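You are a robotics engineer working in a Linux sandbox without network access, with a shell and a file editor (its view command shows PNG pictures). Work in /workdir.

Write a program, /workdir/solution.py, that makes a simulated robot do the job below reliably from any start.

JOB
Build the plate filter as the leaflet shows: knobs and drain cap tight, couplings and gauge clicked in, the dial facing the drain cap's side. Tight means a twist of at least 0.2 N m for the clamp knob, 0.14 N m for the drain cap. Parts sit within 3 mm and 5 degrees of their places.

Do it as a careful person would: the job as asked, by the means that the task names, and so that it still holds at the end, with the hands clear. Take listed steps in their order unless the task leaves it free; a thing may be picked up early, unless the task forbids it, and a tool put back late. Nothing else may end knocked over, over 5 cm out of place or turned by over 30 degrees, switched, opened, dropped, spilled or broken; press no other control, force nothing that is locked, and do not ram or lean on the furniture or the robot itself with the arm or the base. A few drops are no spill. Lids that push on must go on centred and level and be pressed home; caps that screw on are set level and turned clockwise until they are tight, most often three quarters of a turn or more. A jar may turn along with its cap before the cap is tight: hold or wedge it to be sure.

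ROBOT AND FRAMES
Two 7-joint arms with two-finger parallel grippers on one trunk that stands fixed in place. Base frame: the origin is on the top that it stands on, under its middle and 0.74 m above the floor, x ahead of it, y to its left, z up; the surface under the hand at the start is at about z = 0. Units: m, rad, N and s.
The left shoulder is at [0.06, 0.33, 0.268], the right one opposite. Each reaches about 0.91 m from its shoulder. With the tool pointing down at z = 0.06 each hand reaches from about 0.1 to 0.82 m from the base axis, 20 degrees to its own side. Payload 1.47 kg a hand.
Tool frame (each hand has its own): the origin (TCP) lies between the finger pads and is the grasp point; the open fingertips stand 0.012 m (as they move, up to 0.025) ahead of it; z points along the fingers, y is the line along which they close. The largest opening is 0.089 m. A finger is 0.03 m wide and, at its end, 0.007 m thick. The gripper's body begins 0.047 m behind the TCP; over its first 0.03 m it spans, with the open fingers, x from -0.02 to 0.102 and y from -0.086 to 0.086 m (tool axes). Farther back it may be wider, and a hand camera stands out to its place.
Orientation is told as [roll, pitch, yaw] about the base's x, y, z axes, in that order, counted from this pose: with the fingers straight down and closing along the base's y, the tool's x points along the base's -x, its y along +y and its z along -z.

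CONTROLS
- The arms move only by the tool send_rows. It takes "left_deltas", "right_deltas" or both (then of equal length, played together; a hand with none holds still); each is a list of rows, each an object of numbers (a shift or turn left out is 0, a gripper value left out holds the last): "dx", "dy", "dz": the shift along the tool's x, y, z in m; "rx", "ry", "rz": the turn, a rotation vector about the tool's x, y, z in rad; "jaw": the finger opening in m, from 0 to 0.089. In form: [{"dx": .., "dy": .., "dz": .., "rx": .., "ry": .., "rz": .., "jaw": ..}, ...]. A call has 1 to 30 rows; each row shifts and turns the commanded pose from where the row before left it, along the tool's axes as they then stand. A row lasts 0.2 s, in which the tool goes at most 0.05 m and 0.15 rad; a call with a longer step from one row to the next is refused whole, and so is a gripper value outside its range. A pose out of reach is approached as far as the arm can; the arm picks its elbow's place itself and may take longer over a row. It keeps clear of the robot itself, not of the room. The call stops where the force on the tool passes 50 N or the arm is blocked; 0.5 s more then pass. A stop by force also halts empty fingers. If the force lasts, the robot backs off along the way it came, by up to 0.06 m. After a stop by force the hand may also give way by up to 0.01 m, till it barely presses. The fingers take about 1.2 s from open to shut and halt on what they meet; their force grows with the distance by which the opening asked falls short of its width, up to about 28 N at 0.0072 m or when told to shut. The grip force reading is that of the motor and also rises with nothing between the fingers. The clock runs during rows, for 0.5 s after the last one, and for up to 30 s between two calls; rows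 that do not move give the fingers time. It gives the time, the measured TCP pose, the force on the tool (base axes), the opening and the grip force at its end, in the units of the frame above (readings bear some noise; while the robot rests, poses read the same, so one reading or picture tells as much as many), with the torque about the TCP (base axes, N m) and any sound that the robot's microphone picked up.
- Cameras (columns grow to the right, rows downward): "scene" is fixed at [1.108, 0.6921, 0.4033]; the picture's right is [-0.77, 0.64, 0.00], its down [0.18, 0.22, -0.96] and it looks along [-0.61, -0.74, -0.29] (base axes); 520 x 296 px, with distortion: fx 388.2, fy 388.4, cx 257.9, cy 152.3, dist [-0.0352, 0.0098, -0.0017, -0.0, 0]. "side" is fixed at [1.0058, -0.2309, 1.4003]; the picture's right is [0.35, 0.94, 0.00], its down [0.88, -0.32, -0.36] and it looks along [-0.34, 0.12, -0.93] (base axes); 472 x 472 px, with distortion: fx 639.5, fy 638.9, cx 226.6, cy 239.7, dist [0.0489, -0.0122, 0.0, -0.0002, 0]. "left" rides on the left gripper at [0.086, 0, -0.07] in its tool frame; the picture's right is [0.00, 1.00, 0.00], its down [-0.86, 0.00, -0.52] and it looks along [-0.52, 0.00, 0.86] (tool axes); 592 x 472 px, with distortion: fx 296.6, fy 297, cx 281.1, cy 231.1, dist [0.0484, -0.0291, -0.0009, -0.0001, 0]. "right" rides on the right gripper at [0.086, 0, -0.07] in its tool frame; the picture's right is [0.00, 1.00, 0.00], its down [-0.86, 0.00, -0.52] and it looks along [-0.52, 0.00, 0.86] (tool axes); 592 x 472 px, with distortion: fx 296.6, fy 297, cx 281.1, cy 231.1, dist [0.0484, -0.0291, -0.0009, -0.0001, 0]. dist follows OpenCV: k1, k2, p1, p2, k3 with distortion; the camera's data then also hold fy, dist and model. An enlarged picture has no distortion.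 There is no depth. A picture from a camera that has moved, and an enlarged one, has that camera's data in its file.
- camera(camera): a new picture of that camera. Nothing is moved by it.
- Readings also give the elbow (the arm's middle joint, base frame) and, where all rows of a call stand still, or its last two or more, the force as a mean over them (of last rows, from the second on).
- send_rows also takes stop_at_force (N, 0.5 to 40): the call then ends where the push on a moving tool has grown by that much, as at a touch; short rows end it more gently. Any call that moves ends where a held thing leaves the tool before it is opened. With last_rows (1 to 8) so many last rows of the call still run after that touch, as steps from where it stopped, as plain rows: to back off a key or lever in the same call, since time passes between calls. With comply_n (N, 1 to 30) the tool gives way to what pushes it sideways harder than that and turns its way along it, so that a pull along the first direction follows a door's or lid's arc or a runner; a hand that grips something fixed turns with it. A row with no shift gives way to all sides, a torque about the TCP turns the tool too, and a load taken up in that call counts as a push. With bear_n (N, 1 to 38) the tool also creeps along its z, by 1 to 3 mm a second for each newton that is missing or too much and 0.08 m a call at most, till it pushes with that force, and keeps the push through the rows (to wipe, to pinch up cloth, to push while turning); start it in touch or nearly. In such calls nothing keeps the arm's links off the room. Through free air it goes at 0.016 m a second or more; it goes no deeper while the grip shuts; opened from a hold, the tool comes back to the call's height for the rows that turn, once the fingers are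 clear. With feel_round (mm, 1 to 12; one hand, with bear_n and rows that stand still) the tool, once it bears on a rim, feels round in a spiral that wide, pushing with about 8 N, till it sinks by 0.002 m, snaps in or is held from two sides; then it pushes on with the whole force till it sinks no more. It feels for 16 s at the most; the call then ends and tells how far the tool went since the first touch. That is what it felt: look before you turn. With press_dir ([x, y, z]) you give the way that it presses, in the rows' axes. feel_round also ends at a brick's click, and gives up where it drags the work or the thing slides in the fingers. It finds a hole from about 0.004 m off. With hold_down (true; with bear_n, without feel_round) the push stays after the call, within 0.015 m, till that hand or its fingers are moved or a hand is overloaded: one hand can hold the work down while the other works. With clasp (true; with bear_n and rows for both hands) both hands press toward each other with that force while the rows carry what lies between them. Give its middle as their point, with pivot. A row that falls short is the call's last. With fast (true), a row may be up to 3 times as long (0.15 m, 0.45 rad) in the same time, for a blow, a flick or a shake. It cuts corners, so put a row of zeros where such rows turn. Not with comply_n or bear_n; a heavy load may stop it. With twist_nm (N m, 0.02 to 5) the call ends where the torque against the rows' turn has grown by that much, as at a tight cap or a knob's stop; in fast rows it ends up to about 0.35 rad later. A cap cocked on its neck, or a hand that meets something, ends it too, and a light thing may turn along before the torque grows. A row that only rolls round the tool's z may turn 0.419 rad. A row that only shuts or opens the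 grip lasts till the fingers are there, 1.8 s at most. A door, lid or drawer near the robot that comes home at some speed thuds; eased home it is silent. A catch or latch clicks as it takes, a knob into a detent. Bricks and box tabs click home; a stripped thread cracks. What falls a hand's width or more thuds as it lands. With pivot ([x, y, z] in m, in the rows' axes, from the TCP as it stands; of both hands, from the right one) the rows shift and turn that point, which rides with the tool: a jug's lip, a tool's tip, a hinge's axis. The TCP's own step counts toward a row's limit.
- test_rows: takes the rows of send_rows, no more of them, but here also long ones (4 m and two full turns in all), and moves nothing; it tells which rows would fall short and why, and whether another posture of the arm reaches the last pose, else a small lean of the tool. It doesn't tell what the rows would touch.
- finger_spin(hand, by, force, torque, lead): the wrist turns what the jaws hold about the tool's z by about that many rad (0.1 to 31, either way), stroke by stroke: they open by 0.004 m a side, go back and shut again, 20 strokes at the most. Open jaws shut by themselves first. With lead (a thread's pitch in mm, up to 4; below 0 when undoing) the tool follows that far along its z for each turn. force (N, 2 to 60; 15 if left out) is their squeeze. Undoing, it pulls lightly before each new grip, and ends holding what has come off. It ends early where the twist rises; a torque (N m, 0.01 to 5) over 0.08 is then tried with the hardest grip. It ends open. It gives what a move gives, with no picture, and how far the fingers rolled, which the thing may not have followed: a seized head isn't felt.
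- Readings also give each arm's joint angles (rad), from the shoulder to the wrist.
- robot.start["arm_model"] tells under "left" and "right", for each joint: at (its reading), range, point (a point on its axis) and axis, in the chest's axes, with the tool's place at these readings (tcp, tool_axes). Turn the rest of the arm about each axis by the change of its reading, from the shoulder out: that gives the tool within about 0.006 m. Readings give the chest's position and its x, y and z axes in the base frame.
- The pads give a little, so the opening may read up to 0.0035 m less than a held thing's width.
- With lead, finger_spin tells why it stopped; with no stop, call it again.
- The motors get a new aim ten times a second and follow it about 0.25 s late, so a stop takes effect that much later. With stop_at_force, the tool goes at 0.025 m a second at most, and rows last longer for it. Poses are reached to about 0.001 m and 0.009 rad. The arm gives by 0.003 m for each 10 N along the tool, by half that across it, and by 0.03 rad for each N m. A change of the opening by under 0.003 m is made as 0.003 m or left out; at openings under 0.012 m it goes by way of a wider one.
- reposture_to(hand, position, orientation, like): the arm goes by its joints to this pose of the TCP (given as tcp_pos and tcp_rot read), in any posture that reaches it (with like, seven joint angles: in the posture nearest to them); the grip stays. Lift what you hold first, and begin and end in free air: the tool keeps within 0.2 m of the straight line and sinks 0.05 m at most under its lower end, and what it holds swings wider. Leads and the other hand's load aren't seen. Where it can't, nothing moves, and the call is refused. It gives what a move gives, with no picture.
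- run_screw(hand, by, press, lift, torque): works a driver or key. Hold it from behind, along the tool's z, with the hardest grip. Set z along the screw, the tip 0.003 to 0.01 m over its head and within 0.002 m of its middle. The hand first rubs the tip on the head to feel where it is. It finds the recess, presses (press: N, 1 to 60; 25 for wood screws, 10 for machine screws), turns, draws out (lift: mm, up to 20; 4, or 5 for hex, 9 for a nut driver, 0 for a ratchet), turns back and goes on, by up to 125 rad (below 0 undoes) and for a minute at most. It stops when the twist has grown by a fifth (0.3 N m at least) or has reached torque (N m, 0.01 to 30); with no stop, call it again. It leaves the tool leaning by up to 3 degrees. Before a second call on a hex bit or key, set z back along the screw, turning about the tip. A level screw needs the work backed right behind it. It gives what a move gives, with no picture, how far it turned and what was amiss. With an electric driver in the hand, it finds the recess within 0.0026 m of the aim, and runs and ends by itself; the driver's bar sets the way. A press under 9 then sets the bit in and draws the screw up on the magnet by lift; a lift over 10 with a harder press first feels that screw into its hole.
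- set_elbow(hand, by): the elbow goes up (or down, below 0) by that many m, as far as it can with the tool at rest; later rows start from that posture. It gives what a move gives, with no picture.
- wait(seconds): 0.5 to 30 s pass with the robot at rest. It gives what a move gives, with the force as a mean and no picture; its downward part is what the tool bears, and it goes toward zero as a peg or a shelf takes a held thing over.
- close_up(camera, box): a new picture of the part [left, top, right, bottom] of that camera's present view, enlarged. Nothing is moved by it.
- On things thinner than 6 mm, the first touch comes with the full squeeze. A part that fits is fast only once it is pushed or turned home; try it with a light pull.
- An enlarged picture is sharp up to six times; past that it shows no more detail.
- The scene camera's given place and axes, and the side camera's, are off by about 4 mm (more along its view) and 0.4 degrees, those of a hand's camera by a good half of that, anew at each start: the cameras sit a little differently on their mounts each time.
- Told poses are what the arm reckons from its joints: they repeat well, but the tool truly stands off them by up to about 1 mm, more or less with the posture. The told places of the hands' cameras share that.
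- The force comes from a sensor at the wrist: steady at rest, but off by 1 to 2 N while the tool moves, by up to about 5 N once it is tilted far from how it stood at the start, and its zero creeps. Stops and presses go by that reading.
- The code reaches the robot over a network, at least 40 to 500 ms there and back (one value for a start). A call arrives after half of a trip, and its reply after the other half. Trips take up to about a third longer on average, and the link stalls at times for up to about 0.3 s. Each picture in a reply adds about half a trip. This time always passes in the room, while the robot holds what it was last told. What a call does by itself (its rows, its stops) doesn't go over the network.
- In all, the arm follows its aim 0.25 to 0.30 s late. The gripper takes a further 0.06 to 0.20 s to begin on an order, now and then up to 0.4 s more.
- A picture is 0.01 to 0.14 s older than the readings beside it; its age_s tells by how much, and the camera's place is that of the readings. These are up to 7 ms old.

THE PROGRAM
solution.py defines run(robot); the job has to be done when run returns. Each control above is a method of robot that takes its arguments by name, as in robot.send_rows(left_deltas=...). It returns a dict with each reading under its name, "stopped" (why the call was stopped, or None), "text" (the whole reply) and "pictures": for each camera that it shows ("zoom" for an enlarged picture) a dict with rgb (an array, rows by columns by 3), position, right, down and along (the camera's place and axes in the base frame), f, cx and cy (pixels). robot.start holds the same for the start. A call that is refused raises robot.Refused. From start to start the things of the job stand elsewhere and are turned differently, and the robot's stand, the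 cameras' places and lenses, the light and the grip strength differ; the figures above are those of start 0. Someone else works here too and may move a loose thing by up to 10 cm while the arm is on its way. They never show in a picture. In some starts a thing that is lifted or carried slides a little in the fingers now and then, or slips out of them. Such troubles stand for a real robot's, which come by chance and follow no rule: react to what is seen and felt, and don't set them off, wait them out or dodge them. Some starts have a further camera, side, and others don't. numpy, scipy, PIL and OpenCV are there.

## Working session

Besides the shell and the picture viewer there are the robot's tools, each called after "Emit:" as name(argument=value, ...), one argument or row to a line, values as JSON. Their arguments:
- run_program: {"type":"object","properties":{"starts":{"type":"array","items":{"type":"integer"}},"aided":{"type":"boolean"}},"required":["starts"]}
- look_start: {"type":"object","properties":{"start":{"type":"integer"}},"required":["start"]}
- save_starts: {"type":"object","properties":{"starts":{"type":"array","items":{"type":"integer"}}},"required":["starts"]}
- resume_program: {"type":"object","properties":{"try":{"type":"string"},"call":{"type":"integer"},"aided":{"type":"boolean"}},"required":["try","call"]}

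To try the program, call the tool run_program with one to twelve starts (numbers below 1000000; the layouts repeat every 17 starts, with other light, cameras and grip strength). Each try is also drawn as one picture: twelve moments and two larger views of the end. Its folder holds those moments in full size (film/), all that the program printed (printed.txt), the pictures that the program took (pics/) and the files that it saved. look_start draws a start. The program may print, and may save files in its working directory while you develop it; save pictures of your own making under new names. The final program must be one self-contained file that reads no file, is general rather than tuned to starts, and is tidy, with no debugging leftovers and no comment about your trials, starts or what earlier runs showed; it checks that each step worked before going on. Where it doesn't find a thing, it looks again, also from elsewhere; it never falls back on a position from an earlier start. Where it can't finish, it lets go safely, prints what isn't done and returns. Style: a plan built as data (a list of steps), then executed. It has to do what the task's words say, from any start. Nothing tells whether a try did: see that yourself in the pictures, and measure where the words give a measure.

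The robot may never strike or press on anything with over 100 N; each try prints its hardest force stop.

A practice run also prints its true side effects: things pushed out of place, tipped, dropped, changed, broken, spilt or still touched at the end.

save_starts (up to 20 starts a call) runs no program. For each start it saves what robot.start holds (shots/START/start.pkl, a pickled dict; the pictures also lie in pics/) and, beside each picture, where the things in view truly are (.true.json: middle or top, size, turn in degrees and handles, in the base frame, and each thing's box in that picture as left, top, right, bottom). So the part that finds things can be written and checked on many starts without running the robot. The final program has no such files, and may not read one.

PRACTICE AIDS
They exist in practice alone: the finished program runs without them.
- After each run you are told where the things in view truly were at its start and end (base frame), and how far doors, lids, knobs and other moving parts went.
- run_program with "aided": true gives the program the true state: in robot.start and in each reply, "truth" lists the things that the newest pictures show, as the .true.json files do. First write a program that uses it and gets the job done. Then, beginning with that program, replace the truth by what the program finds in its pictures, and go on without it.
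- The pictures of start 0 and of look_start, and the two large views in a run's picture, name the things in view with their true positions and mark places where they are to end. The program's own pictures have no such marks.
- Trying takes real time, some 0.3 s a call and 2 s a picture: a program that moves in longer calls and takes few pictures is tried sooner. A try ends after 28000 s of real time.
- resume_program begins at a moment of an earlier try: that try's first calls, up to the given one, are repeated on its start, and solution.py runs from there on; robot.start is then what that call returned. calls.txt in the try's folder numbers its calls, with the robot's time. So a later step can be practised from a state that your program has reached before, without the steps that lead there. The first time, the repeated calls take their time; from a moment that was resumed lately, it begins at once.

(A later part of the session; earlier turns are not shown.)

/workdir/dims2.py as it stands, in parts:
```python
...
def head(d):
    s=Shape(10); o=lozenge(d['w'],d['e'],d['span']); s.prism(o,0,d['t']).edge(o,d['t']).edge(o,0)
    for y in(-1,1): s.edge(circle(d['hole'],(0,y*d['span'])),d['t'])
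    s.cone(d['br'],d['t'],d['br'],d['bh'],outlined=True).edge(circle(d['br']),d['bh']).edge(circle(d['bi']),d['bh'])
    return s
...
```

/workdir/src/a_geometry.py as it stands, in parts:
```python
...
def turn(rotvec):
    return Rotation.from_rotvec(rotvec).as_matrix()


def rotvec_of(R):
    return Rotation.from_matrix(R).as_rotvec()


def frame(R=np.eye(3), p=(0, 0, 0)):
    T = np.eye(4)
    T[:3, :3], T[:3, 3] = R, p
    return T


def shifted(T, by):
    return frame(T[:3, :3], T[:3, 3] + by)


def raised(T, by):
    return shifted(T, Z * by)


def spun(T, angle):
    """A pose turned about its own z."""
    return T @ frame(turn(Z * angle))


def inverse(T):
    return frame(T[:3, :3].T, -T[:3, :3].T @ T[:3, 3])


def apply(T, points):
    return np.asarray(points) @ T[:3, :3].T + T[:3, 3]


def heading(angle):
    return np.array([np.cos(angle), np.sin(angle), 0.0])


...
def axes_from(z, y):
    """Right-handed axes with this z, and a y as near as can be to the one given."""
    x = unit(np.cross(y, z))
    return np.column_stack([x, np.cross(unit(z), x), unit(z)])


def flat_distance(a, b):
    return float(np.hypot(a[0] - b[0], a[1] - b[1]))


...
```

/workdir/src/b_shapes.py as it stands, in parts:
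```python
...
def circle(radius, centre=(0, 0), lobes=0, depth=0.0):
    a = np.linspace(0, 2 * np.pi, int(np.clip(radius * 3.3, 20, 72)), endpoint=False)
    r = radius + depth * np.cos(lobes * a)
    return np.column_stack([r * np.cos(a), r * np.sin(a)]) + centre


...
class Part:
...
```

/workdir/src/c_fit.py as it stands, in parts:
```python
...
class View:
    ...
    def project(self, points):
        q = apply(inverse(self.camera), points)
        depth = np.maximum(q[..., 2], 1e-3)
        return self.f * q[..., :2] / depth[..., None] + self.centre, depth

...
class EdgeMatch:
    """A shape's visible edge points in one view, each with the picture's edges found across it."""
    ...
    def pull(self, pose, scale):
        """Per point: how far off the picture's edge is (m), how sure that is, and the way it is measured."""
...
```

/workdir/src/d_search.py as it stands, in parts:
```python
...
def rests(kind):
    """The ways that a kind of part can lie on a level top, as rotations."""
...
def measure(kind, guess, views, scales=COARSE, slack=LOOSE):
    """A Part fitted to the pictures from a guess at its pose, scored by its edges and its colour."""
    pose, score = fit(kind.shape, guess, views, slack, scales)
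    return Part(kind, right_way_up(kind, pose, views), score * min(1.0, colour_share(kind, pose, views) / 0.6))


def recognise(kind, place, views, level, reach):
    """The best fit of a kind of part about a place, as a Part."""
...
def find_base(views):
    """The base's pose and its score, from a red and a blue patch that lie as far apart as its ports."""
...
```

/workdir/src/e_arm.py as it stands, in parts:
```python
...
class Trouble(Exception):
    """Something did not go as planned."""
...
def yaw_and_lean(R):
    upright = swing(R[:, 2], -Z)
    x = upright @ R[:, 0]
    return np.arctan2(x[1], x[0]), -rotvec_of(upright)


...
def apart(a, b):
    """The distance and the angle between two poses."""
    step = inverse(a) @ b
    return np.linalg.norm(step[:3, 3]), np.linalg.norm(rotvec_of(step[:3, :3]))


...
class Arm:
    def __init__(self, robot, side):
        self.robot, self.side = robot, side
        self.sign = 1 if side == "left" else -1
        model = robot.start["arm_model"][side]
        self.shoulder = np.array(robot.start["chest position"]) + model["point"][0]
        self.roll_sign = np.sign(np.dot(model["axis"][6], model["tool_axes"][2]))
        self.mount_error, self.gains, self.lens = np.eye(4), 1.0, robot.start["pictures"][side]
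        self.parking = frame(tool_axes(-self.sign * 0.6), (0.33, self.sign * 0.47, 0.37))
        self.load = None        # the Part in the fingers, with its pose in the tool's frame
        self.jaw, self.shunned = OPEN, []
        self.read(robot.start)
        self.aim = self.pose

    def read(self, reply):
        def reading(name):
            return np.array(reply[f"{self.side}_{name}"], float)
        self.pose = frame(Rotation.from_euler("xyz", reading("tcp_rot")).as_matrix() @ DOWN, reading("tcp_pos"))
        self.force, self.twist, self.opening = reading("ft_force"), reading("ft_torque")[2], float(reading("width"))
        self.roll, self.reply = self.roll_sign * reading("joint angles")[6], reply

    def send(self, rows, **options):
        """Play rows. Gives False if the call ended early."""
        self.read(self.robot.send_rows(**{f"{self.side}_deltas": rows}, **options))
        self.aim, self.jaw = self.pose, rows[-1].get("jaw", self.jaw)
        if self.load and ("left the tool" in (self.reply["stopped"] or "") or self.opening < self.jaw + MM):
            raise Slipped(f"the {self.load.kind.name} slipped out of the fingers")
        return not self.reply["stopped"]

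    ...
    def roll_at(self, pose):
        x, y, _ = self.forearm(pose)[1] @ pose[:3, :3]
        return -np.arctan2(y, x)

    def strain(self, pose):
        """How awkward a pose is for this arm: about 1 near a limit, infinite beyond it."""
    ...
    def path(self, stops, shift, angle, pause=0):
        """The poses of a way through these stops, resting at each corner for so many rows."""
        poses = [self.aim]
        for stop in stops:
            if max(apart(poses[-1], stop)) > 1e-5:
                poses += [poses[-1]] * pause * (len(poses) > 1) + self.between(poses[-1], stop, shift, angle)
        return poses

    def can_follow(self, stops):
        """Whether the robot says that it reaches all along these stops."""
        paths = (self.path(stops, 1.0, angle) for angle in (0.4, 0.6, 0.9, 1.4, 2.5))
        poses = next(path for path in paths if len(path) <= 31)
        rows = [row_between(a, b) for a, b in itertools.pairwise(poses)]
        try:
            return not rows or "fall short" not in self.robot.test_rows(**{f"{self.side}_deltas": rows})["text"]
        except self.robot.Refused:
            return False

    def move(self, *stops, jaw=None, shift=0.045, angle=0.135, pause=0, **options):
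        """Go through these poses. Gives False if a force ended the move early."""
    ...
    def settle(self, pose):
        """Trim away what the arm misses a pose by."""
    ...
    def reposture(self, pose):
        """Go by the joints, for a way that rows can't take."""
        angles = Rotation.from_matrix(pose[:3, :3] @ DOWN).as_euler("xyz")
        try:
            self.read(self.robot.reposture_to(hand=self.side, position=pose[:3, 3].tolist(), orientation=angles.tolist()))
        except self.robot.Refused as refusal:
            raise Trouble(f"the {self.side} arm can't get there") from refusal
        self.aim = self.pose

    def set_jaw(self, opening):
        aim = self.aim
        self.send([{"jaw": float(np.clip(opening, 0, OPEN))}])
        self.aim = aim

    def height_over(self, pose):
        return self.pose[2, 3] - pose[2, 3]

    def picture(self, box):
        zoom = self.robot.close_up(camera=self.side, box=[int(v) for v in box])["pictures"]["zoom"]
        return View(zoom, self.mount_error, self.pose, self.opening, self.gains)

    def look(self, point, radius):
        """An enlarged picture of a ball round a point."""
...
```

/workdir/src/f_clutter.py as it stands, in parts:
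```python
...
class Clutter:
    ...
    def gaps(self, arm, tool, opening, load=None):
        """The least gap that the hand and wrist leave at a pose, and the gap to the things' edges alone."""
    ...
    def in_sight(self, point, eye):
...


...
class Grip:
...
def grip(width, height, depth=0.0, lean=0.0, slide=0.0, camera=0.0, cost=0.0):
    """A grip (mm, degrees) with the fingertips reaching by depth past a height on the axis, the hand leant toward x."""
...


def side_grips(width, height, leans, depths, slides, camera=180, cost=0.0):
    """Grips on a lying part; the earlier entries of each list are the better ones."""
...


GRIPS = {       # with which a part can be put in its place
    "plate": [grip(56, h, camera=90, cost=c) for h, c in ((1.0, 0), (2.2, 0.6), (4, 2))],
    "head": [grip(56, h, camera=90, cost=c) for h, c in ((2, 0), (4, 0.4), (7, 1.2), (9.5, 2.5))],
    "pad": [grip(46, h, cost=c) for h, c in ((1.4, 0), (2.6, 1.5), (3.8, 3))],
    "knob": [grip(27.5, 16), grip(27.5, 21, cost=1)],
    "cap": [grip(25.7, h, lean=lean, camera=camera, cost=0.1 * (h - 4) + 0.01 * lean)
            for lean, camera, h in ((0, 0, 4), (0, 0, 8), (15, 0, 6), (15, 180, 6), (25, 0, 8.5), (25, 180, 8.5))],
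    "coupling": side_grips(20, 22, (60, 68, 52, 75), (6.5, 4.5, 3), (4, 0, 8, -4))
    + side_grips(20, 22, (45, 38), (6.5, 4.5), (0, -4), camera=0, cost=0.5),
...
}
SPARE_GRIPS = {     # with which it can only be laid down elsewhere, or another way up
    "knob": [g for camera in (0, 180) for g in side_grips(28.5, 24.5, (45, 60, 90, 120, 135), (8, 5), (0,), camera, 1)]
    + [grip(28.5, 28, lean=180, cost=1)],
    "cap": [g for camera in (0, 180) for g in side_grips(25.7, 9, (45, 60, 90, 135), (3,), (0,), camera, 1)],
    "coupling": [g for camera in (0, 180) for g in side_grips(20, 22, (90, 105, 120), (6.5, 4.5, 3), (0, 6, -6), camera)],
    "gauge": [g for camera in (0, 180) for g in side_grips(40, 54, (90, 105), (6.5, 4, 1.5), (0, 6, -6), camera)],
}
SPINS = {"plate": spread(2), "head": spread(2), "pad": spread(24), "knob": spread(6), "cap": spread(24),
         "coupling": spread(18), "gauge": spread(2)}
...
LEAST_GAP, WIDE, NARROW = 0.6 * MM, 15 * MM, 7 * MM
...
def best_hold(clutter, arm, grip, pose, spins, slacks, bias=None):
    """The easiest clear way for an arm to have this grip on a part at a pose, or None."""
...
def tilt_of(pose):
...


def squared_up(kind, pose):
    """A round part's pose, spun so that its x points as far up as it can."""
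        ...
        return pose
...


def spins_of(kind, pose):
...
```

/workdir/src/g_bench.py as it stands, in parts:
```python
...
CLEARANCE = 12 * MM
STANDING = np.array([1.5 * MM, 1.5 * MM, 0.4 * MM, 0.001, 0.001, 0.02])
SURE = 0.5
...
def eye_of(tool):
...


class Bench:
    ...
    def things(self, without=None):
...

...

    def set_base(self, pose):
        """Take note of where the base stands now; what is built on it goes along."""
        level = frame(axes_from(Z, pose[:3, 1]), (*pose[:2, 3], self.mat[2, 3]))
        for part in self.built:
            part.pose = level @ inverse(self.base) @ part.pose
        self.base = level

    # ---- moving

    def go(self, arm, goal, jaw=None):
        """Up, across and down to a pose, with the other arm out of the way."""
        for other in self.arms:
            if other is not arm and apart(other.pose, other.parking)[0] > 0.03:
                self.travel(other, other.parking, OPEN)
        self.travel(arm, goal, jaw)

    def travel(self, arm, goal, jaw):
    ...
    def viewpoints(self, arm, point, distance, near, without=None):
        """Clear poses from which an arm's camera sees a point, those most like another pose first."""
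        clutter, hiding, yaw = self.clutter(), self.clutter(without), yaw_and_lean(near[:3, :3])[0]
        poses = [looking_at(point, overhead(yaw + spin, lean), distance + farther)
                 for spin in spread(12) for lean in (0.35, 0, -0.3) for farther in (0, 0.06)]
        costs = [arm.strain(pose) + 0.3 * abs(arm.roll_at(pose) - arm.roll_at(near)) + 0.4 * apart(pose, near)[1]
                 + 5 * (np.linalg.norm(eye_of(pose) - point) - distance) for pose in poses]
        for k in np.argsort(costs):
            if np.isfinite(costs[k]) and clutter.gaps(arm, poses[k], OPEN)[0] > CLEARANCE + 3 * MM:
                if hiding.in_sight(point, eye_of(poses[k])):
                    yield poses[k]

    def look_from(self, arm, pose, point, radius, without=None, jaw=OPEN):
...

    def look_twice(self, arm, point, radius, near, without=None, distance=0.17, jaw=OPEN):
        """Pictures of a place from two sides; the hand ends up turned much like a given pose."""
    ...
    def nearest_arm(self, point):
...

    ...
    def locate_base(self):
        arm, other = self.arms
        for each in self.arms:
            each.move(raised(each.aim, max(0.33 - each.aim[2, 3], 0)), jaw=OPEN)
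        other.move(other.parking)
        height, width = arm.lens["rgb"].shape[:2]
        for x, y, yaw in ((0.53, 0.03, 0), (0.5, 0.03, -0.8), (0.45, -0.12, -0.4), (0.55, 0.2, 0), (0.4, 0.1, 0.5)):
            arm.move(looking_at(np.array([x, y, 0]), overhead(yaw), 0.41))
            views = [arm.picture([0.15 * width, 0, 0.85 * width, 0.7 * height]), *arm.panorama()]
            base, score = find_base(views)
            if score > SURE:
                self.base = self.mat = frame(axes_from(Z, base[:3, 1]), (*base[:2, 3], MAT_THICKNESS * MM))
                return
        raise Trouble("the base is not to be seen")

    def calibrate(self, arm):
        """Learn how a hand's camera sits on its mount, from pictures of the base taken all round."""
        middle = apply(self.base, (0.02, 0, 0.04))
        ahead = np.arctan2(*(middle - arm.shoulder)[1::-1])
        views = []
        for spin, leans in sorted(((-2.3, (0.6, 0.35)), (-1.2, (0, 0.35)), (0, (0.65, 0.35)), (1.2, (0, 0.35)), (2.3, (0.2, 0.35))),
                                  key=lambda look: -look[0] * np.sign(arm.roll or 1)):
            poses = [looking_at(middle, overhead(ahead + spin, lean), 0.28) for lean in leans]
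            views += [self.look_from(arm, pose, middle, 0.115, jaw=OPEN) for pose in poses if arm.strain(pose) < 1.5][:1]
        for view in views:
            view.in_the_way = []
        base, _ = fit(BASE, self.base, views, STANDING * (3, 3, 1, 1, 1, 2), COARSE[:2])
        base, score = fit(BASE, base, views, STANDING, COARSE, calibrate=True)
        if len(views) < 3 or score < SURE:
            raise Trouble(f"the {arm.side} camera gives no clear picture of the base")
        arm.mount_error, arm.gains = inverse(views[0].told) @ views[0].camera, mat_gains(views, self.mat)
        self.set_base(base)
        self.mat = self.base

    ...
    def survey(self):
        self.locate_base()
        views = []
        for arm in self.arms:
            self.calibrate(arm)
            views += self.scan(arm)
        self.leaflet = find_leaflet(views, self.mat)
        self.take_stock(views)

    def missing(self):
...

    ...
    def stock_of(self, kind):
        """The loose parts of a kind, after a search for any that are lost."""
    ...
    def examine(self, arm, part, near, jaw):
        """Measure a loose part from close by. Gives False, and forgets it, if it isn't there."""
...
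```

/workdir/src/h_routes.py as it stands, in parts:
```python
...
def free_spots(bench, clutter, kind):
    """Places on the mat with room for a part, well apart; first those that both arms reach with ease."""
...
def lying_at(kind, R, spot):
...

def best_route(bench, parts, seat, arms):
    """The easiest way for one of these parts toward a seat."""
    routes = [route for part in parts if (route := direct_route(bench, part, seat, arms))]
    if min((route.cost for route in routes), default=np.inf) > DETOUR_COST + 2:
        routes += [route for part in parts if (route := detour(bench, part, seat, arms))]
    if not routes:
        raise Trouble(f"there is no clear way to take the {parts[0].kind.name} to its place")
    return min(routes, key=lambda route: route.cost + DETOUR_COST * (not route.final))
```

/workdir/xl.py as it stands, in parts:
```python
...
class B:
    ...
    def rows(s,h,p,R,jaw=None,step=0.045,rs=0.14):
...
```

```bash
cd /workdir; python - <<'EOF'
p='src/f_clutter.py'; s=open(p).read()
a=s.index('    "coupling": side_grips(20, 22, (60, 68, 52'); b=s.index('}\nSPARE_GRIPS')
s=s[:a]+'''    "coupling": side_grips(20, 22, (60, 68, 52, 75), (2.5, 1.2), (0, -3, -6))
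    + side_grips(20, 22, (45, 38), (2.5, 1.2), (6, 9), camera=0, cost=0.8),
    "gauge": side_grips(40, 54, (50, 60, 42, 70), (3, 1), (8, 4), camera=0)
    + side_grips(40, 54, (62, 69, 75), (3, 1), (-7, -3)),
'''+s[b:]
s=s.replace('side_grips(20, 22, (90, 105, 120), (6.5, 4.5, 3), (0, 6, -6), camera)','side_grips(20, 21, (90, 105, 120), (5, 2.5), (0, 6, -6), camera)')
s=s.replace('side_grips(40, 54, (90, 105), (6.5, 4, 1.5), (0, 6, -6), camera)','side_grips(40, 54, (90, 105, 120), (5, 1.5), (0, 7, -7), camera)')
open(p,'w').write(s)
EOF
cat > src/i_carry.py <<'EOF'


# ---------------------------------------------------------------- carrying a part to its seat

SQUEEZE = {"pad": 4 * MM}
SHORT = {"plate": 1.8 * MM, "head": 2 * MM, "pad": 4 * MM, "knob": 1.5 * MM, "cap": 2.5 * MM,
         "coupling": PLUG * MM - 5 * MM, "gauge": PLUG * MM - 5 * MM}     # a part that gets this near its seat is in it
IN_HAND = np.array([1.5 * MM, 0.7 * MM, 1.0 * MM, 0.01, 0.05, 0.03])
NUDGES = [0 * X] + [radius * heading(angle) for radius in (0.7 * MM, 1.3 * MM) for angle in np.radians([0, 180, 120, 300, 60, 240])]
TOUCH = 3.5


def reach_down(bench, arm, tool, opening, above=0.035):
    """Bring the open fingers down to a pose, feeling for anything in their way."""
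    bench.go(arm, raised(tool, above), opening)
    arm.settle(raised(tool, above))
    for _ in range(2):
        if arm.move(tool, shift=4 * MM, stop_at_force=TOUCH + 1) or arm.height_over(tool) < 1.5 * MM:
            return
    arm.shunned.append(tool)
    raise Trouble("something is in the fingers' way")


def withdraw(arm, opening, by=0.035):
    arm.load = None
    arm.set_jaw(opening)
    arm.move(raised(arm.aim, by), shift=12 * MM)


def take(bench, part, hold):
    arm, width = hold.arm, hold.grip.width
    reach_down(bench, arm, hold.tool, hold.opening)
    arm.set_jaw(width - SQUEEZE.get(part.kind.family, 7.5 * MM))
    if not -3 * MM < arm.opening - width < 3.5 * MM:
        arm.shunned.append(hold.tool)
        raise Trouble(f"the fingers missed the {part.kind.name}")
    held = inverse(arm.pose) @ squared_up(part.kind, part.pose)
    bench.loose.remove(part)
    arm.load = Part(part.kind, shifted(held, -Y * apply(held, Z * hold.grip.tool[2, 3] * 0 + part.kind.shape.middle)[1]))
    arm.move(raised(arm.aim, 0.03), shift=10 * MM)


def check_load(bench, arm):
    """Measure how the load sits in the fingers now."""
    kind, pose = arm.load.kind, arm.pose @ arm.load.pose
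    view = arm.look(apply(pose, kind.shape.middle), kind.shape.reach + 0.008)
    view.in_the_way = bench.things()
    axes = arm.pose[:3, :3]
    best = fit(kind.shape, pose, [view], IN_HAND, COARSE[1:], axes)
    for shift, pivot in itertools.product((0, 4 * MM, -4 * MM), (0, 0.2, -0.2)) if best[1] < SURE + 0.1 else ():
        guess = arm.pose @ frame(turn(Y * pivot), X * shift) @ arm.load.pose
        trial = fit(kind.shape, guess, [view], 2 * IN_HAND, COARSE, axes)
        if trial[1] > best[1] + 0.05:
            best = trial
    if best[1] > SURE - 0.1:
        arm.load.pose = inverse(arm.pose) @ best[0]


def check_base(bench, arm, place):
    """Measure the base as the hand's camera sees it from here. Gives how that differs from what was known."""
    view = arm.look(place, 0.1)
    view.in_the_way = bench.things()[1:] + ([(arm.load.kind.shape, arm.pose @ arm.load.pose)] if arm.load else [])
    base, score = fit(BASE, bench.base, [view], STANDING, COARSE[1:])
    if score < SURE - 0.1:
        return bench.recover_base(arm)
    change = base @ inverse(bench.base)
    bench.set_base(base)
    return change


def lower(arm, tool, short):
    """Lower the load gently; where it catches, try again a hair to one side. Gives whether it got there."""
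    for nudge in NUDGES:
        goal = shifted(tool, nudge - Z * 0.5 * MM)
        if nudge.any():
            arm.move(raised(goal, arm.height_over(goal) + 1.2 * MM), shift=2 * MM)
        arm.move(goal, shift=3 * MM, stop_at_force=TOUCH)
        if arm.height_over(tool) < short:
            return True
    return False


def put_down(bench, route):
    """Line the load up over its seat by eye and lower it there. The fingers stay shut."""
    arm, kind = route.put.arm, route.part.kind
    seat = spun(route.seat, route.put.spin - route.pick.spin)
    on_rods = route.final and kind.family in ("plate", "head")
    above = bench.base[2, 3] + (ROD_TOP + 8) * MM - seat[2, 3] if on_rods else 0.022
    bench.go(arm, raised(route.put.tool, above))
    for _ in range(3):
        check_load(bench, arm)
        if route.final:
            seat = check_base(bench, arm, seat[:3, 3]) @ seat
        tool = seat @ inverse(arm.load.pose)
        if apart(tool, route.put.tool)[1] > 0.1 and bench.clutter().gaps(arm, tool, route.put.opening)[0] < 0:
            raise Trouble(f"the {kind.name} has turned in the fingers")
        if apart(raised(tool, above), arm.pose)[0] > 0.01:
            bench.go(arm, raised(tool, above))
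            continue
        arm.settle(raised(tool, above))
        if lower(arm, tool, SHORT[kind.family] if route.final else 4 * MM):
            return
        arm.move(raised(arm.aim, above - arm.height_over(tool)), shift=8 * MM)
    raise Trouble(f"the {kind.name} would not go down into place")


def let_go(arm, parts, width):
    part = Part(arm.load.kind, arm.pose @ arm.load.pose)
    parts.append(part)
    withdraw(arm, width + NARROW)
    return part


def off_seat(kind, pose, seat):
    """How far a part is from its seat: across, in height and in tilt."""
    return flat_distance(pose[:3, 3], seat[:3, 3]), pose[2, 3] - seat[2, 3], tilt_of(pose)


def sight(bench, arm, part, twice=False):
    """Measure a part on the filter."""
    point, radius, slack = part.middle, part.kind.shape.reach + 0.012, LOOSE * (0.3, 0.3, 0.3, 0.2, 0.2, 1)
    if twice:
        views = bench.look_twice(arm, point, radius, arm.pose, part)
    else:
        pose = next(bench.viewpoints(arm, point, 0.17, arm.pose, part), arm.pose)
        views = [bench.look_from(arm, pose, point, radius, part)]
    return measure(part.kind, part.pose, views, COARSE, slack), views


def is_seated(seen, seat):
    across, height, tilt = off_seat(seen.kind, seen.pose, seat)
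    if seen.kind.family in ("coupling", "gauge"):
        return seen.score > SURE - 0.1 and across < 3 * MM and height < SHORT["gauge"] + 2 * MM and tilt < 0.3
    return seen.score > SURE - 0.1 and across < 2.2 * MM and abs(height) < 2.2 * MM and tilt < 0.05 + 0.07 * (seen.kind.family == "cap")


def confirm_seated(bench, arm, part, seat):
    """See that a part that was let go of lies in its seat. If not, it counts as loose again."""
    for twice in (False, True):
        seen, views = sight(bench, arm, part, twice)
        if is_seated(seen, seat):
            part.pose = seen.pose
            return
    bench.built.remove(part)
    seen = max(seen, recognise(part.kind, part.middle, views, seat[2, 3], 0.012), key=lambda p: p.score)
    if seen.score > SURE:
        bench.loose.append(seen)
    else:
        bench.lost.append(part.middle)
    raise Trouble(f"the {part.kind.name} did not stay in its seat")


def choose_route(bench, kind, seat):
    """The way for a part of this kind, planned anew once the part has been seen from close by."""
    for _ in range(5):
        route = best_route(bench, bench.stock_of(kind), seat, bench.arms)
        arm, part = route.pick.arm, route.part
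        if bench.examine(arm, part, route.pick.tool, max(route.pick.opening, 0.05)):
            try:
                return best_route(bench, [part], seat, [arm])
            except Trouble:
                continue
    raise Trouble(f"no {kind.name} could be reached")


def bring(bench, kind, seat):
    """Get a part into its seat, by way of the mat if need be. Gives the route, with the part still held."""
    for _ in range(4):
        route = choose_route(bench, kind, bench.base @ seat)
        take(bench, route.part, route.pick)
        put_down(bench, route)
        if route.final:
            return route
        let_go(route.put.arm, bench.loose, route.put.grip.width)
    raise Trouble(f"the {kind.name} won't lie so that it can be fitted")


def lay_aside(bench, arm):
    """Put the load down on a free spot of the mat, turned as it would rest there."""
    kind, clutter = arm.load.kind, bench.clutter()
    now = arm.pose @ arm.load.pose
    hold = Grip(inverse(arm.load.pose), arm.opening, 0)
    for spot in free_spots(bench, clutter, kind):
        for R in sorted(rests(kind), key=lambda R: np.linalg.norm(rotvec_of(R.T @ now[:3, :3]))):
            pose = lying_at(kind, R, spot)
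            put = best_hold(clutter, arm, hold, pose, spins_of(kind, pose), (NARROW,))
            if put and put.cost < 2.5:
                bench.go(arm, raised(put.tool, 0.022))
                arm.move(raised(put.tool, -2 * MM), shift=3 * MM, stop_at_force=TOUCH)
                let_go(arm, bench.loose, arm.opening)
                return
    raise Trouble(f"there is no room to put the {kind.name} down")


def clear_hands(bench, trouble):
    """After trouble: get the hands up and empty, and note where things may have gone astray."""
    for arm in bench.arms:
        if apart(arm.pose, arm.parking)[0] < 0.03:
            continue
        if arm.load and not isinstance(trouble, Slipped):
            try:
                lay_aside(bench, arm)
                continue
            except Slipped:
                pass
        if arm.load or trouble.args[0].startswith("something"):
            bench.lost.append(arm.pose[:3, 3])
        withdraw(arm, max(arm.opening, arm.jaw + 7.5 * MM) + NARROW)
EOF
cat > src/j_fasten.py <<'EOF'


# ---------------------------------------------------------------- screwing down and pressing home

PITCH = 1.25 * MM
KNOB_TWIST, CAP_TWIST = 0.36, 0.26      # N m, with a margin over what counts as tight
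KNOB_GRIP = GRIPS["knob"][0]
FLAT = np.pi / 3


def roll(arm, angle, step=0.349, **options):
    """Turn the hand about its own z. Gives False if the twist ended that early."""
    count = int(np.ceil(abs(angle) / step - 1e-6))
    aim = spun(arm.aim, angle)
    if count and not arm.send([{"rz": angle / count}] * count, **options):
        return False
    if apart(aim, arm.pose)[0] < 1.5 * MM:
        arm.aim = aim
    return True


def upright_on(seat, pose):
    """A pose on a seat's axis, with the height and the turn of another."""
    return frame(axes_from(Z, pose[:3, 1]), (*seat[:2, 3], pose[2, 3]))


def knob_tool(arm, knob, wanted_roll):
    """The pose that holds a knob across its flats with the wrist rolled no less than wanted, and least so."""
    tools = [spun(knob.pose, spin) @ KNOB_GRIP.tool for spin in SPINS["knob"]]
    return min(tools, key=lambda tool: (arm.roll_at(tool) - wanted_roll) % (2 * np.pi))


def turn_knob(bench, arm, knob, angle, limit, step):
    """Turn a knob clockwise by up to an angle, in one stroke. Gives whether it resisted with the twist given."""
    tool = knob_tool(arm, knob, max(-ROLL_LIMIT, min(-angle / 2 - FLAT / 2, arm.roll - FLAT)))
    if apart(tool, arm.pose)[0] < 4 * MM:
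        roll(arm, FLAT * np.round((arm.roll_at(tool) - arm.roll) / FLAT))
        arm.settle(tool)
    else:
        reach_down(bench, arm, tool, KNOB_GRIP.width + WIDE, 0.022)
    zero, before = arm.twist, arm.pose
    arm.set_jaw(KNOB_GRIP.width - 8 * MM)
    if abs(arm.opening - KNOB_GRIP.width) > 3.5 * MM:
        raise Trouble("the fingers missed the knob")
    free = roll(arm, min(angle, ROLL_LIMIT - arm.roll), step, twist_nm=max(limit - (arm.twist - zero), 0.05))
    resisted = not free or arm.twist - zero > 0.8 * limit
    turned = (yaw_and_lean(before[:3, :3])[0] - yaw_and_lean(arm.pose[:3, :3])[0] + 0.2) % (2 * np.pi) - 0.2
    knob.pose = raised(spun(knob.pose, -turned), -PITCH * turned / (2 * np.pi))
    arm.set_jaw(KNOB_GRIP.width + 10 * MM)
    return resisted


def measure_knob(bench, arm, knob, seat):
    """See how far down a knob is on its rod, and how it is turned."""
    withdraw(arm, KNOB_GRIP.width + WIDE, 0.03)
    for twice in (False, True):
        seen, _ = sight(bench, arm, knob, twice)
        across, _, tilt = off_seat(knob.kind, seen.pose, seat)
        if seen.score > SURE - 0.1 and across < 2.5 * MM and tilt < 0.15:
            knob.pose = upright_on(seat, seen.pose)
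            return
    bench.built.remove(knob)
    bench.lost.append(knob.middle)
    raise Trouble("the knob is not on its rod")


def start_knob(bench, kind, seat):
    """Set a knob on its rod and run it down till it is nearly on the head."""
    knob = bench.built_at(kind, seat, 0.015)
    if knob is None:
        arm = bring(bench, kind, seat).put.arm
        roll(arm, FLAT * np.floor((ROLL_LIMIT - arm.roll) / FLAT), bear_n=3)
        knob = Part(kind, upright_on(bench.base @ seat, arm.pose @ arm.load.pose))
        knob.pose[2, 3] = (bench.base @ seat)[2, 3] - 0.8 * PITCH
        bench.built.append(knob)
        arm.load = None
        arm.set_jaw(KNOB_GRIP.width + 10 * MM)
    else:
        arm = bench.nearest_arm(knob.middle)
    goal = bench.base[2, 3] + (HEAD_SEAT + HEAD_THICKNESS + 2.3) * MM
    for _ in range(3):
        resisted = False
        while not resisted and knob.pose[2, 3] > goal + 0.15 * MM:
            angle = (knob.pose[2, 3] - goal) / PITCH * 2 * np.pi
            resisted = turn_knob(bench, arm, knob, min(angle, 5 * FLAT), 0.3, 0.349)
        measure_knob(bench, arm, knob, bench.base @ seat)
        if knob.pose[2, 3] < goal + 0.7 * MM:
            return
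    raise Trouble("the knob does not run down its rod")


def tighten_knobs(bench):
    """Tighten the two knobs by turns, so that the head stays level, till both resist."""
    knobs = [part for part in bench.built if part.kind.family == "knob"]
    arm = bench.nearest_arm(bench.base[:3, 3])
    firm = 0
    for knob in itertools.islice(itertools.cycle(knobs[::-1]), 50):
        firm = firm + 1 if turn_knob(bench, arm, knob, 1.5, KNOB_TWIST, 0.15) else 0
        if firm == 3:
            break
    else:
        raise Trouble("the knobs do not get tight")
    for knob in knobs:
        measure_knob(bench, arm, knob, knob.pose)
        if knob.pose[2, 3] > bench.base[2, 3] + (HEAD_SEAT + HEAD_THICKNESS + 2.5) * MM:
            raise Trouble("a knob is stuck above the head")


def cap_stroke(bench, cap):
    """The arm and the longest clear run of tool poses, a clockwise turn of the cap, that the stack leaves room for."""
    clutter, best = bench.clutter(cap), (None, [], np.inf)
    for arm, hold in itertools.product(bench.arms, CAP_TURNING_GRIPS):
        run = []
        for spin in np.arange(1.5, -1.51, -0.1):
            tool = frame(bench.base[:3, :3] @ turn(Z * spin), cap.pose[:3, 3]) @ hold.tool
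            clear = arm.strain(tool) < 1.3 and clutter.gaps(arm, tool, hold.width + NARROW)[0] > 3 * MM
            run = run + [tool] if clear and (not run or abs(arm.roll_at(tool) - arm.roll_at(run[-1])) < 1) else []
            cost = hold.cost + 8 / max(len(run), 0.1) + max(map(arm.strain, run[::4]), default=0)
            if len(run) > 3 and cost < best[2]:
                best = arm, run, cost
    if best[0] is None:
        raise Trouble("there is no room to turn the drain cap")
    return best[:2]


CAP_TURNING_GRIPS = [grip(25.7, h, lean=lean, camera=camera, cost=0.1 * abs(h - 6) + 0.01 * lean)
                     for lean, h in ((0, 7), (12, 7), (20, 7), (28, 7), (36, 7)) for camera in (0, 180)]


def tighten_cap(bench, kind, seat):
    """Turn the cap down stroke by stroke, with the hand leaning away from the stack, till it resists twice over."""
    cap, width = bench.built_at(kind, seat, 0.01), CAP_TURNING_GRIPS[0].width
    cap.pose = upright_on(bench.base @ seat, cap.pose)
    arm, run = cap_stroke(bench, cap)
    bench.go(arm, raised(run[0], 0.03), width + WIDE)
    change = check_base(bench, arm, cap.middle)
    run = [change @ tool for tool in run]
    reach_down(bench, arm, run[0], width + NARROW, 0.03)
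    firm, turned = 0, 0.0
    while firm < 2:
        if turned > 10 * np.pi:
            raise Trouble("the drain cap does not get tight")
        zero = arm.twist
        arm.set_jaw(width - 8 * MM)
        if abs(arm.opening - width) > 3 * MM:
            raise Trouble("the fingers missed the drain cap")
        free = arm.move(*(raised(tool, -MM) for tool in run[1:]), twist_nm=max(CAP_TWIST - (arm.twist - zero), 0.05))
        firm = 0 if free else firm + 1
        arm.set_jaw(width + NARROW)
        reached = min(range(len(run)), key=lambda k: apart(run[k], arm.pose)[1])
        turned += 0.1 * max(reached, 1)
        run = [raised(tool, -0.1 * reached * PITCH / (2 * np.pi)) for tool in run]
        if firm < 2:
            arm.move(*run[reached::-1])
    withdraw(arm, width + NARROW)
    confirm_seated(bench, arm, cap, bench.base @ seat)


PRESS_GRIPS = {"coupling": (10.0, 28.8), "gauge": (18.0, 52.0)}      # width, and height of the fingertips (mm)
PRESS_FORCE = 40


def press_home(bench, kind, seat):
    pass
EOF
cat > src/k_plan.py <<'EOF'


# ---------------------------------------------------------------- the plan

HEAD_SEAT = PEDESTAL_TOP + 5 * LAYER
ATTEMPTS = 6


def seat_at(x, y, z):
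    return frame(p=np.array([x, y, z]) * MM)


def fit_part(bench, kind, seat):
    """Lay a part in its seat and see that it stays there."""
    route = bring(bench, kind, seat)
    part = let_go(route.put.arm, bench.built, route.put.grip.width)
    confirm_seated(bench, route.put.arm, part, bench.base @ seat)


@dataclass
class Step:
    outcome: str
    action: callable
    part: str = None
    seat: np.ndarray = None

    def do(self, bench):
        self.action(bench, *((KINDS[self.part], self.seat) if self.part else ()))


def make_plan():
    """The leaflet's steps. Seats are told from the base: x toward the drain, y along the rods."""
    plan = [Step("bench surveyed", Bench.survey)]
    layers = (("feed", "coarse"), ("drain", "coarse"), ("feed", "fine"), ("drain", "fine"), ("feed", "fine"))
    for k, (plate, pad) in enumerate(layers):
        height = PEDESTAL_TOP + k * LAYER
        plan += [Step(f"layer {k + 1}: {plate} plate on the rods", fit_part, f"{plate} plate", seat_at(0, 0, height)),
                 Step(f"layer {k + 1}: {pad} pad in its plate", fit_part, f"{pad} pad", seat_at(0, 0, height + PLATE_FLOOR))]
    red, blue = (seat_at(PORT_X, side * PORT_SPAN, PORT_TOP - PLUG) for side in (-1, 1))
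    gauge = seat_at(0, 0, HEAD_SEAT + HEAD_TOP - PLUG)
    return plan + [
        Step("head on the stack", fit_part, "head", seat_at(0, 0, HEAD_SEAT)),
        Step("first knob on its rod", start_knob, "knob", seat_at(0, -ROD_SPAN, ROD_TOP - 2.5)),
        Step("second knob on its rod", start_knob, "knob", seat_at(0, ROD_SPAN, ROD_TOP - 2.5)),
        Step("knobs tight", tighten_knobs),
        Step("drain cap on the drain", fit_part, "drain cap", seat_at(PORT_X, 0, BASE_TOP + 3)),
        Step("drain cap tight", tighten_cap, "drain cap", seat_at(PORT_X, 0, BASE_TOP + 1.5)),
        Step("red coupling in its port", fit_part, "red coupling", red),
        Step("red coupling clicked in", press_home, "red coupling", red),
        Step("blue coupling in its port", fit_part, "blue coupling", blue),
        Step("blue coupling clicked in", press_home, "blue coupling", blue),
        Step("gauge in the head", fit_part, "gauge", gauge),
        Step("gauge clicked in, its dial toward the drain cap", press_home, "gauge", gauge),
    ]


def execute(bench, step):
    """Do a step, trying again after trouble. Gives the last trouble if it can't be done."""
    for _ in range(ATTEMPTS):
        try:
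            step.do(bench)
            return None
        except Trouble as error:
            trouble = error
            print(f"{step.outcome}: {trouble}")
            clear_hands(bench, trouble)
    return trouble


def run(robot):
    bench, plan = Bench(robot), make_plan()
    for k, step in enumerate(plan):
        if execute(bench, step):
            print("Not done:", "; ".join(step.outcome for step in plan[k:]))
            break
    else:
        print("The plate filter is built.")
    for arm in bench.arms:
        bench.travel(arm, arm.parking, OPEN)
EOF
python - <<'EOF'
p='/workdir/src/g_bench.py'; s=open(p).read()
s=s.replace('''    # ---- moving
''','''    def built_at(self, kind, seat, within):
        place = apply(self.base, seat[:3, 3])
        return next((p for p in self.built if p.kind is kind and np.linalg.norm(p.pose[:3, 3] - place) < within), None)

    # ---- moving
''')
s=s.replace('''    def calibrate(self, arm):''','''    def recover_base(self, arm):
        """Find the base afresh, from farther off. Gives how it has moved."""
        before, middle = self.base, apply(self.base, (0.03, 0, 0.04))
        views = self.look_twice(arm, middle, 0.17, arm.pose, distance=0.28, jaw=None)
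        for view in views:
            view.in_the_way = [(arm.load.kind.shape, view.tool @ arm.load.pose)] if arm.load else []
        guesses = [pose for pose in (before, find_base(views)[0]) if pose is not None]
        base, score = max((fit(BASE, guess, views, STANDING * (4, 4, 1, 1, 1, 3)) for guess in guesses), key=lambda f: f[1])
        if score < SURE - 0.15:
            raise Trouble("the base is not to be seen")
        self.set_base(base)
        return self.base @ inverse(before)

    def calibrate(self, arm):''')
s=s.replace('''            if np.isfinite(costs[k]) and clutter.gaps(arm, poses[k], OPEN)[0] > CLEARANCE + 3 * MM:
                if hiding.in_sight(point, eye_of(poses[k])):''','''            if np.isfinite(costs[k]) and clutter.gaps(arm, poses[k], OPEN, arm.load)[0] > CLEARANCE + 3 * MM:
                if hiding.in_sight(point, eye_of(poses[k])):''')
open(p,'w').write(s)
p='/workdir/src/i_carry.py'; s=open(p).read()
s=s.replace("apply(held, Z * hold.grip.tool[2, 3] * 0 + part.kind.shape.middle)[1]","apply(held, part.kind.shape.middle)[1]")
open(p,'w').write(s)
EOF
cat > build.py <<'EOF'
import glob,sys
src=''.join(open(f).read() for f in sorted(glob.glob('/workdir/src/*.py')))
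open('/workdir/solution.py','w').write(src)
print(src.count('\n'),'lines')
EOF
cat > ex.py <<'EOF'
# experiment helper: loads all src, adds tracing, checkpoints
import sys,glob,time,pickle,os,functools,traceback,copy
sys.path.insert(0,'/workdir')
for _f in sorted(glob.glob('/workdir/src/*.py')): exec(compile(open(_f).read(),_f,'exec'))
exec(open('/workdir/trace.py.txt').read())
EOF
cat > trace.py.txt <<'EOF'
import sys,glob,time,pickle,os,functools,traceback,copy
np.set_printoptions(precision=4,suppress=True,linewidth=200)
_out=open('dbg.txt','w'); _T0=time.time()
class _S: calls=0; clock=0; depth=0; truth=[]; nfit=0; pics=0
def P(*a): print('%4d %5.0f %4.0f'%(_S.calls,_S.clock,time.time()-_T0),' '*_S.depth+' '.join(str(x) for x in a),file=_out,flush=True)
def fp(T):
    return '(%.1f %.1f %.1f|t%.1f y%.1f)'%(*(T[:3,3]*1000),np.degrees(tilt_of(T)),np.degrees(np.arctan2(T[1,1],T[0,1]))-90)
def ft(T):
    yaw,lean=yaw_and_lean(T[:3,:3]); return '(%.1f %.1f %.1f|y%.3f l%.3f,%.3f)'%(*(T[:3,3]*1000),yaw,*lean[:2])
def show(a,tag=''):
    l=a.reply; h=a.side
    ex=[x[:200] for x in l['text'].split('\n') if x and not x.startswith(('left','right','chest','clock'))]
    ex=[x.split('; the commanded')[0].replace('the force on the tool changed by as much as was asked','FORCE') for x in ex]
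    P(f"{tag} {h[0]}{ft(a.pose)} r{a.roll:.2f} F{a.force} T{a.twist} w{a.opening*1000:.1f}",ex or '')
class Counted:
    def __init__(s,robot,calls=0): s.r=robot; s.start=robot.start; s.Refused=robot.Refused; _S.calls=calls
    def __getattr__(s,n):
        f=getattr(s.r,n)
        def g(**k):
            _S.calls+=1
            r=f(**k); _S.clock=r.get('clock',_S.clock)
            if n=='close_up': _S.pics+=1
            if n=='test_rows' and 'fall short' in r['text']: P('TEST',r['text'][:300])
            if n=='reposture_to': P('REPOSTURE')
            return r
        return g
def truth_of(robot,cam='scene'): return robot.camera(camera=cam).get('truth',[])
def near(T,p):
    t=min(T,key=lambda t:np.linalg.norm(np.array(t['centre'])-p)); return {k:v for k,v in t.items() if k not in('box','size')}
def _wrap(owner,name,after=None,before=None):
    f=getattr(owner,name) if owner else globals()[name]
    @functools.wraps(f)
    def g(*a,**k):
        if before: before(*a,**k)
        _S.depth+=1; t=time.process_time()
        try: r=f(*a,**k)
        finally: _S.depth-=1
        if after: after(r,time.process_time()-t,*a,**k)
        return r
    if owner: setattr(owner,name,g)
    else: globals()[name]=g
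def _draw(v,shape,pose):
    im=v.rgb.copy(); m=EdgeMatch(shape,pose,v,0.001)
    if m.count:
        px,_=v.project(apply(pose,m.points)); vote=m.pull(pose,0.0003)[2]
        for p,w in zip(px,vote): cv2.circle(im,tuple(int(round(x)) for x in p),1,(0,255,255) if w>0.4 else (255,0,255),-1)
    return im
os.makedirs('fits',exist_ok=True)
def _keep(tag,shape,pose,views):
    cv2.imwrite('fits/%04d_%s.jpg'%(_S.calls,tag.replace(' ','_')),np.hstack([_draw(v,shape,pose) for v in views[:3]])[...,::-1])
def _fit(r,t,shape,pose,views,*a,**k):
    who=sys._getframe(2).f_code.co_name
    if who=='<genexpr>': who=sys._getframe(3).f_code.co_name
    if who in('check_load','check_base','calibrate','recover_base'):
        d=(apply(r[0],shape.middle)-apply(pose,shape.middle))*1000; rv=np.degrees(rotvec_of(r[0][:3,:3]@pose[:3,:3].T))
        P(who,'%.2f'%r[1],fp(r[0]),'d',d.round(1),'rot',rv.round(1)); _keep(who,shape,r[0],views)
_wrap(None,'fit',_fit)
def _measure(r,t,kind,guess,views,*a,**k):
    who=sys._getframe(2).f_code.co_name
    if who=='<genexpr>': who=sys._getframe(3).f_code.co_name
    if who in('examine','sight'):
        P(who,kind.name,'%.2f'%r.score,fp(r.pose),'d',((r.middle-apply(guess,kind.shape.middle))*1000).round(1),'nv',len(views)); _keep(who+kind.name,kind.shape,r.pose,views)
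_wrap(None,'measure',_measure)
def _send(r,t,a,rows,**k):
    if k or not r or VERBOSE or (len(rows)==1 and list(rows[0])==['jaw'] and rows[0]['jaw']<a.opening-0.001) or 'sound' in a.reply['text']: show(a,'send%d %s'%(len(rows),k or ''))
VERBOSE=False
_wrap(Arm,'send',_send)
def _route(r,t,*a):
    if r:
        h=lambda h:'%s%s c%.2f r%.1f o%.0f'%(h.arm.side[0],ft(h.tool),h.cost,h.arm.roll_at(h.tool),h.opening*1000)
        P('ROUTE' if r.final else 'DETOUR',r.part.kind.name,fp(r.part.pose),'pick',h(r.pick),'put',h(r.put),'g%.2f cpu%.1f'%(r.pick.grip.cost,t))
_wrap(None,'best_route',_route)
def _stock(r,t,b,views):
    P('stock cpu%.1f'%t,'; '.join('%s %.2f %s'%(p.kind.name,p.score,fp(p.pose)) for p in b.loose),'MISSING',[k.name for k in b.missing()])
    vs=[copy.copy(v) for v in views]
    for v in vs: v.maps=v.labels=v.tones=None; v.in_the_way=[]
    pickle.dump(([vars(v) for v in vs],b.base,b.leaflet),open('stock%04d.pkl'%_S.calls,'wb'))
_wrap(Bench,'take_stock',_stock)
_wrap(Bench,'calibrate',lambda r,t,b,a:P('mount',(a.mount_error[:3,3]*1000).round(1),np.degrees(rotvec_of(a.mount_error[:3,:3])).round(2),a.gains))
_wrap(None,'find_leaflet',lambda r,t,*a:P('leaflet',r is not None and fp(r),'cpu%.1f'%t))
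_wrap(None,'find_base',lambda r,t,*a:P('find_base',r[0] is not None and fp(r[0]),r[1]))
_wrap(None,'clear_hands',before=lambda b,tr:P('TROUBLE',repr(tr)))
def checkpoint(b,k):
    st=dict(calls=_S.calls,base=b.base,mat=b.mat,leaflet=b.leaflet,loose=[(p.kind.name,p.pose,p.score) for p in b.loose],built=[(p.kind.name,p.pose,p.score) for p in b.built],
            arms=[dict(mount_error=a.mount_error,gains=a.gains,jaw=a.jaw) for a in b.arms])
    pickle.dump(st,open('step%02d.pkl'%k,'wb'))
def restore(b,st):
    b.base,b.mat,b.leaflet=st['base'],st['mat'],st['leaflet']
    b.loose,b.built=([Part(KINDS[n],p,s) for n,p,s in st[key]] for key in('loose','built'))
    for a,d in zip(b.arms,st['arms']): vars(a).update(d)
def resumed(robot):
    d=pickle.load(open('/workdir/shots/0/start.pkl','rb'))
    robot.start.setdefault('arm_model',d['arm_model'])
    robot.start.setdefault('pictures',{})
    for h in('left','right'): robot.start['pictures'].setdefault(h,d['pictures'][h])
def drive(robot,steps=None,state=None):
    st=state and pickle.load(open('/workdir/runs/'+state,'rb'))
    if st: resumed(robot)
    b=Bench(Counted(robot,st['calls'] if st else 0)); plan=make_plan()
    if st: restore(b,st)
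    for k in steps if steps is not None else range(len(plan)):
        checkpoint(b,k); P('=== STEP',k,plan[k].outcome)
        try:
            if execute(b,plan[k]): P('GAVE UP'); break
        except Exception: P(traceback.format_exc()); print('CRASH',k); break
    else: checkpoint(b,k+1); P('=== DONE')
    return b
EOF
cat > solution.py <<'EOF'
exec(open('/workdir/ex.py').read())
def run(robot):
    drive(robot,range(3))
EOF
cd /tmp && python -c "
exec(open('/workdir/ex.py').read())
print(len(make_plan()))
d=pickle.load(open('/workdir/shots/0/start.pkl','rb'))
class R: start=d
for s in ('left','right'):
    a=Arm(R,s); print(a.roll,a.roll_at(a.pose),a.roll_at(spun(a.pose,0.1)),a.shoulder,a.strain(a.parking),a.roll_at(a.parking))
"
```

```text
23
2.669 2.594582886112453 2.6945828861124532 [0.06   0.3298 0.2678] 0.08383599717908599 0.9062273072073013
-2.431 -2.625948183695115 -2.5259481836951148 [ 0.06   -0.3302  0.2678] 0.08381655568460239 -0.904924428092599
```

Emit:
run_program(
  starts=[0],
  aided=true,
)

```text
start 0: the program ran to its end; ended at 142 s after 126 calls; force stops 0; side effects: none; picture: runs/024_start0/film.png
truly, at the start (base frame, m): feed plate middle [0.535, -0.27, 0.021], turned 90.0 degrees; coarse pad middle [0.645, 0.23, 0.019], turned 90.0 degrees; drain plate middle [0.635, -0.415, 0.021], turned 90.0 degrees; coarse pad middle [0.565, 0.07, 0.019], turned 90.0 degrees; feed plate middle [0.435, -0.415, 0.021], turned 90.0 degrees; fine pad middle [0.645, 0.07, 0.019], turned 90.0 degrees; drain plate middle [0.635, -0.27, 0.021], turned 90.0 degrees; fine pad middle [0.565, 0.15, 0.019], turned 90.0 degrees; feed plate middle [0.535, -0.415, 0.021], turned 90.0 degrees; fine pad middle [0.645, 0.15, 0.019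], turned 90.0 degrees; filter head middle [0.435, -0.27, 0.03], turned 90.0 degrees; clamp knob middle [0.709, 0.142, 0.015], turned 55.0 degrees; clamp knob middle [0.475, 0.163, 0.023], turned 49.0 degrees; inlet coupling middle [0.649, -0.007, 0.018], turned 124.0 degrees; outlet coupling middle [0.636, -0.074, 0.018], turned -36.0 degrees; drain cap middle [0.589, 0.289, 0.017], turned 161.0 degrees
truly, at the end (base frame, m): feed plate middle [0.5, -0.081, 0.044], turned 90.0 degrees; coarse pad middle [0.645, 0.23, 0.019], turned 90.0 degrees; drain plate middle [0.635, -0.415, 0.021], turned 90.0 degrees; coarse pad middle [0.5, -0.08, 0.049], turned 178.0 degrees; feed plate middle [0.435, -0.415, 0.021], turned 90.0 degrees; fine pad middle [0.645, 0.07, 0.019], turned 90.0 degrees; drain plate middle [0.635, -0.27, 0.021], turned 90.0 degrees; fine pad middle [0.565, 0.15, 0.019], turned 90.0 degrees; feed plate middle [0.535, -0.415, 0.021], turned 90.0 degrees; fine pad middle [0.645, 0.15, 0.019], turned 90.0 degrees; filter head middle [0.435, -0.27, 0.03], turned 90.0 degrees; clamp knob middle [0.709, 0.142, 0.015], turned 55.0 degrees; clamp knob middle [0.475, 0.163, 0.023], turned 49.0 degrees; inlet coupling middle [0.646, -0.009, 0.018], turned -146.0 degrees; outlet coupling middle [0.634, -0.077, 0.018], turned -125.0 degrees; drain cap middle [0.589, 0.289, 0.017], turned 161.0 degrees
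```

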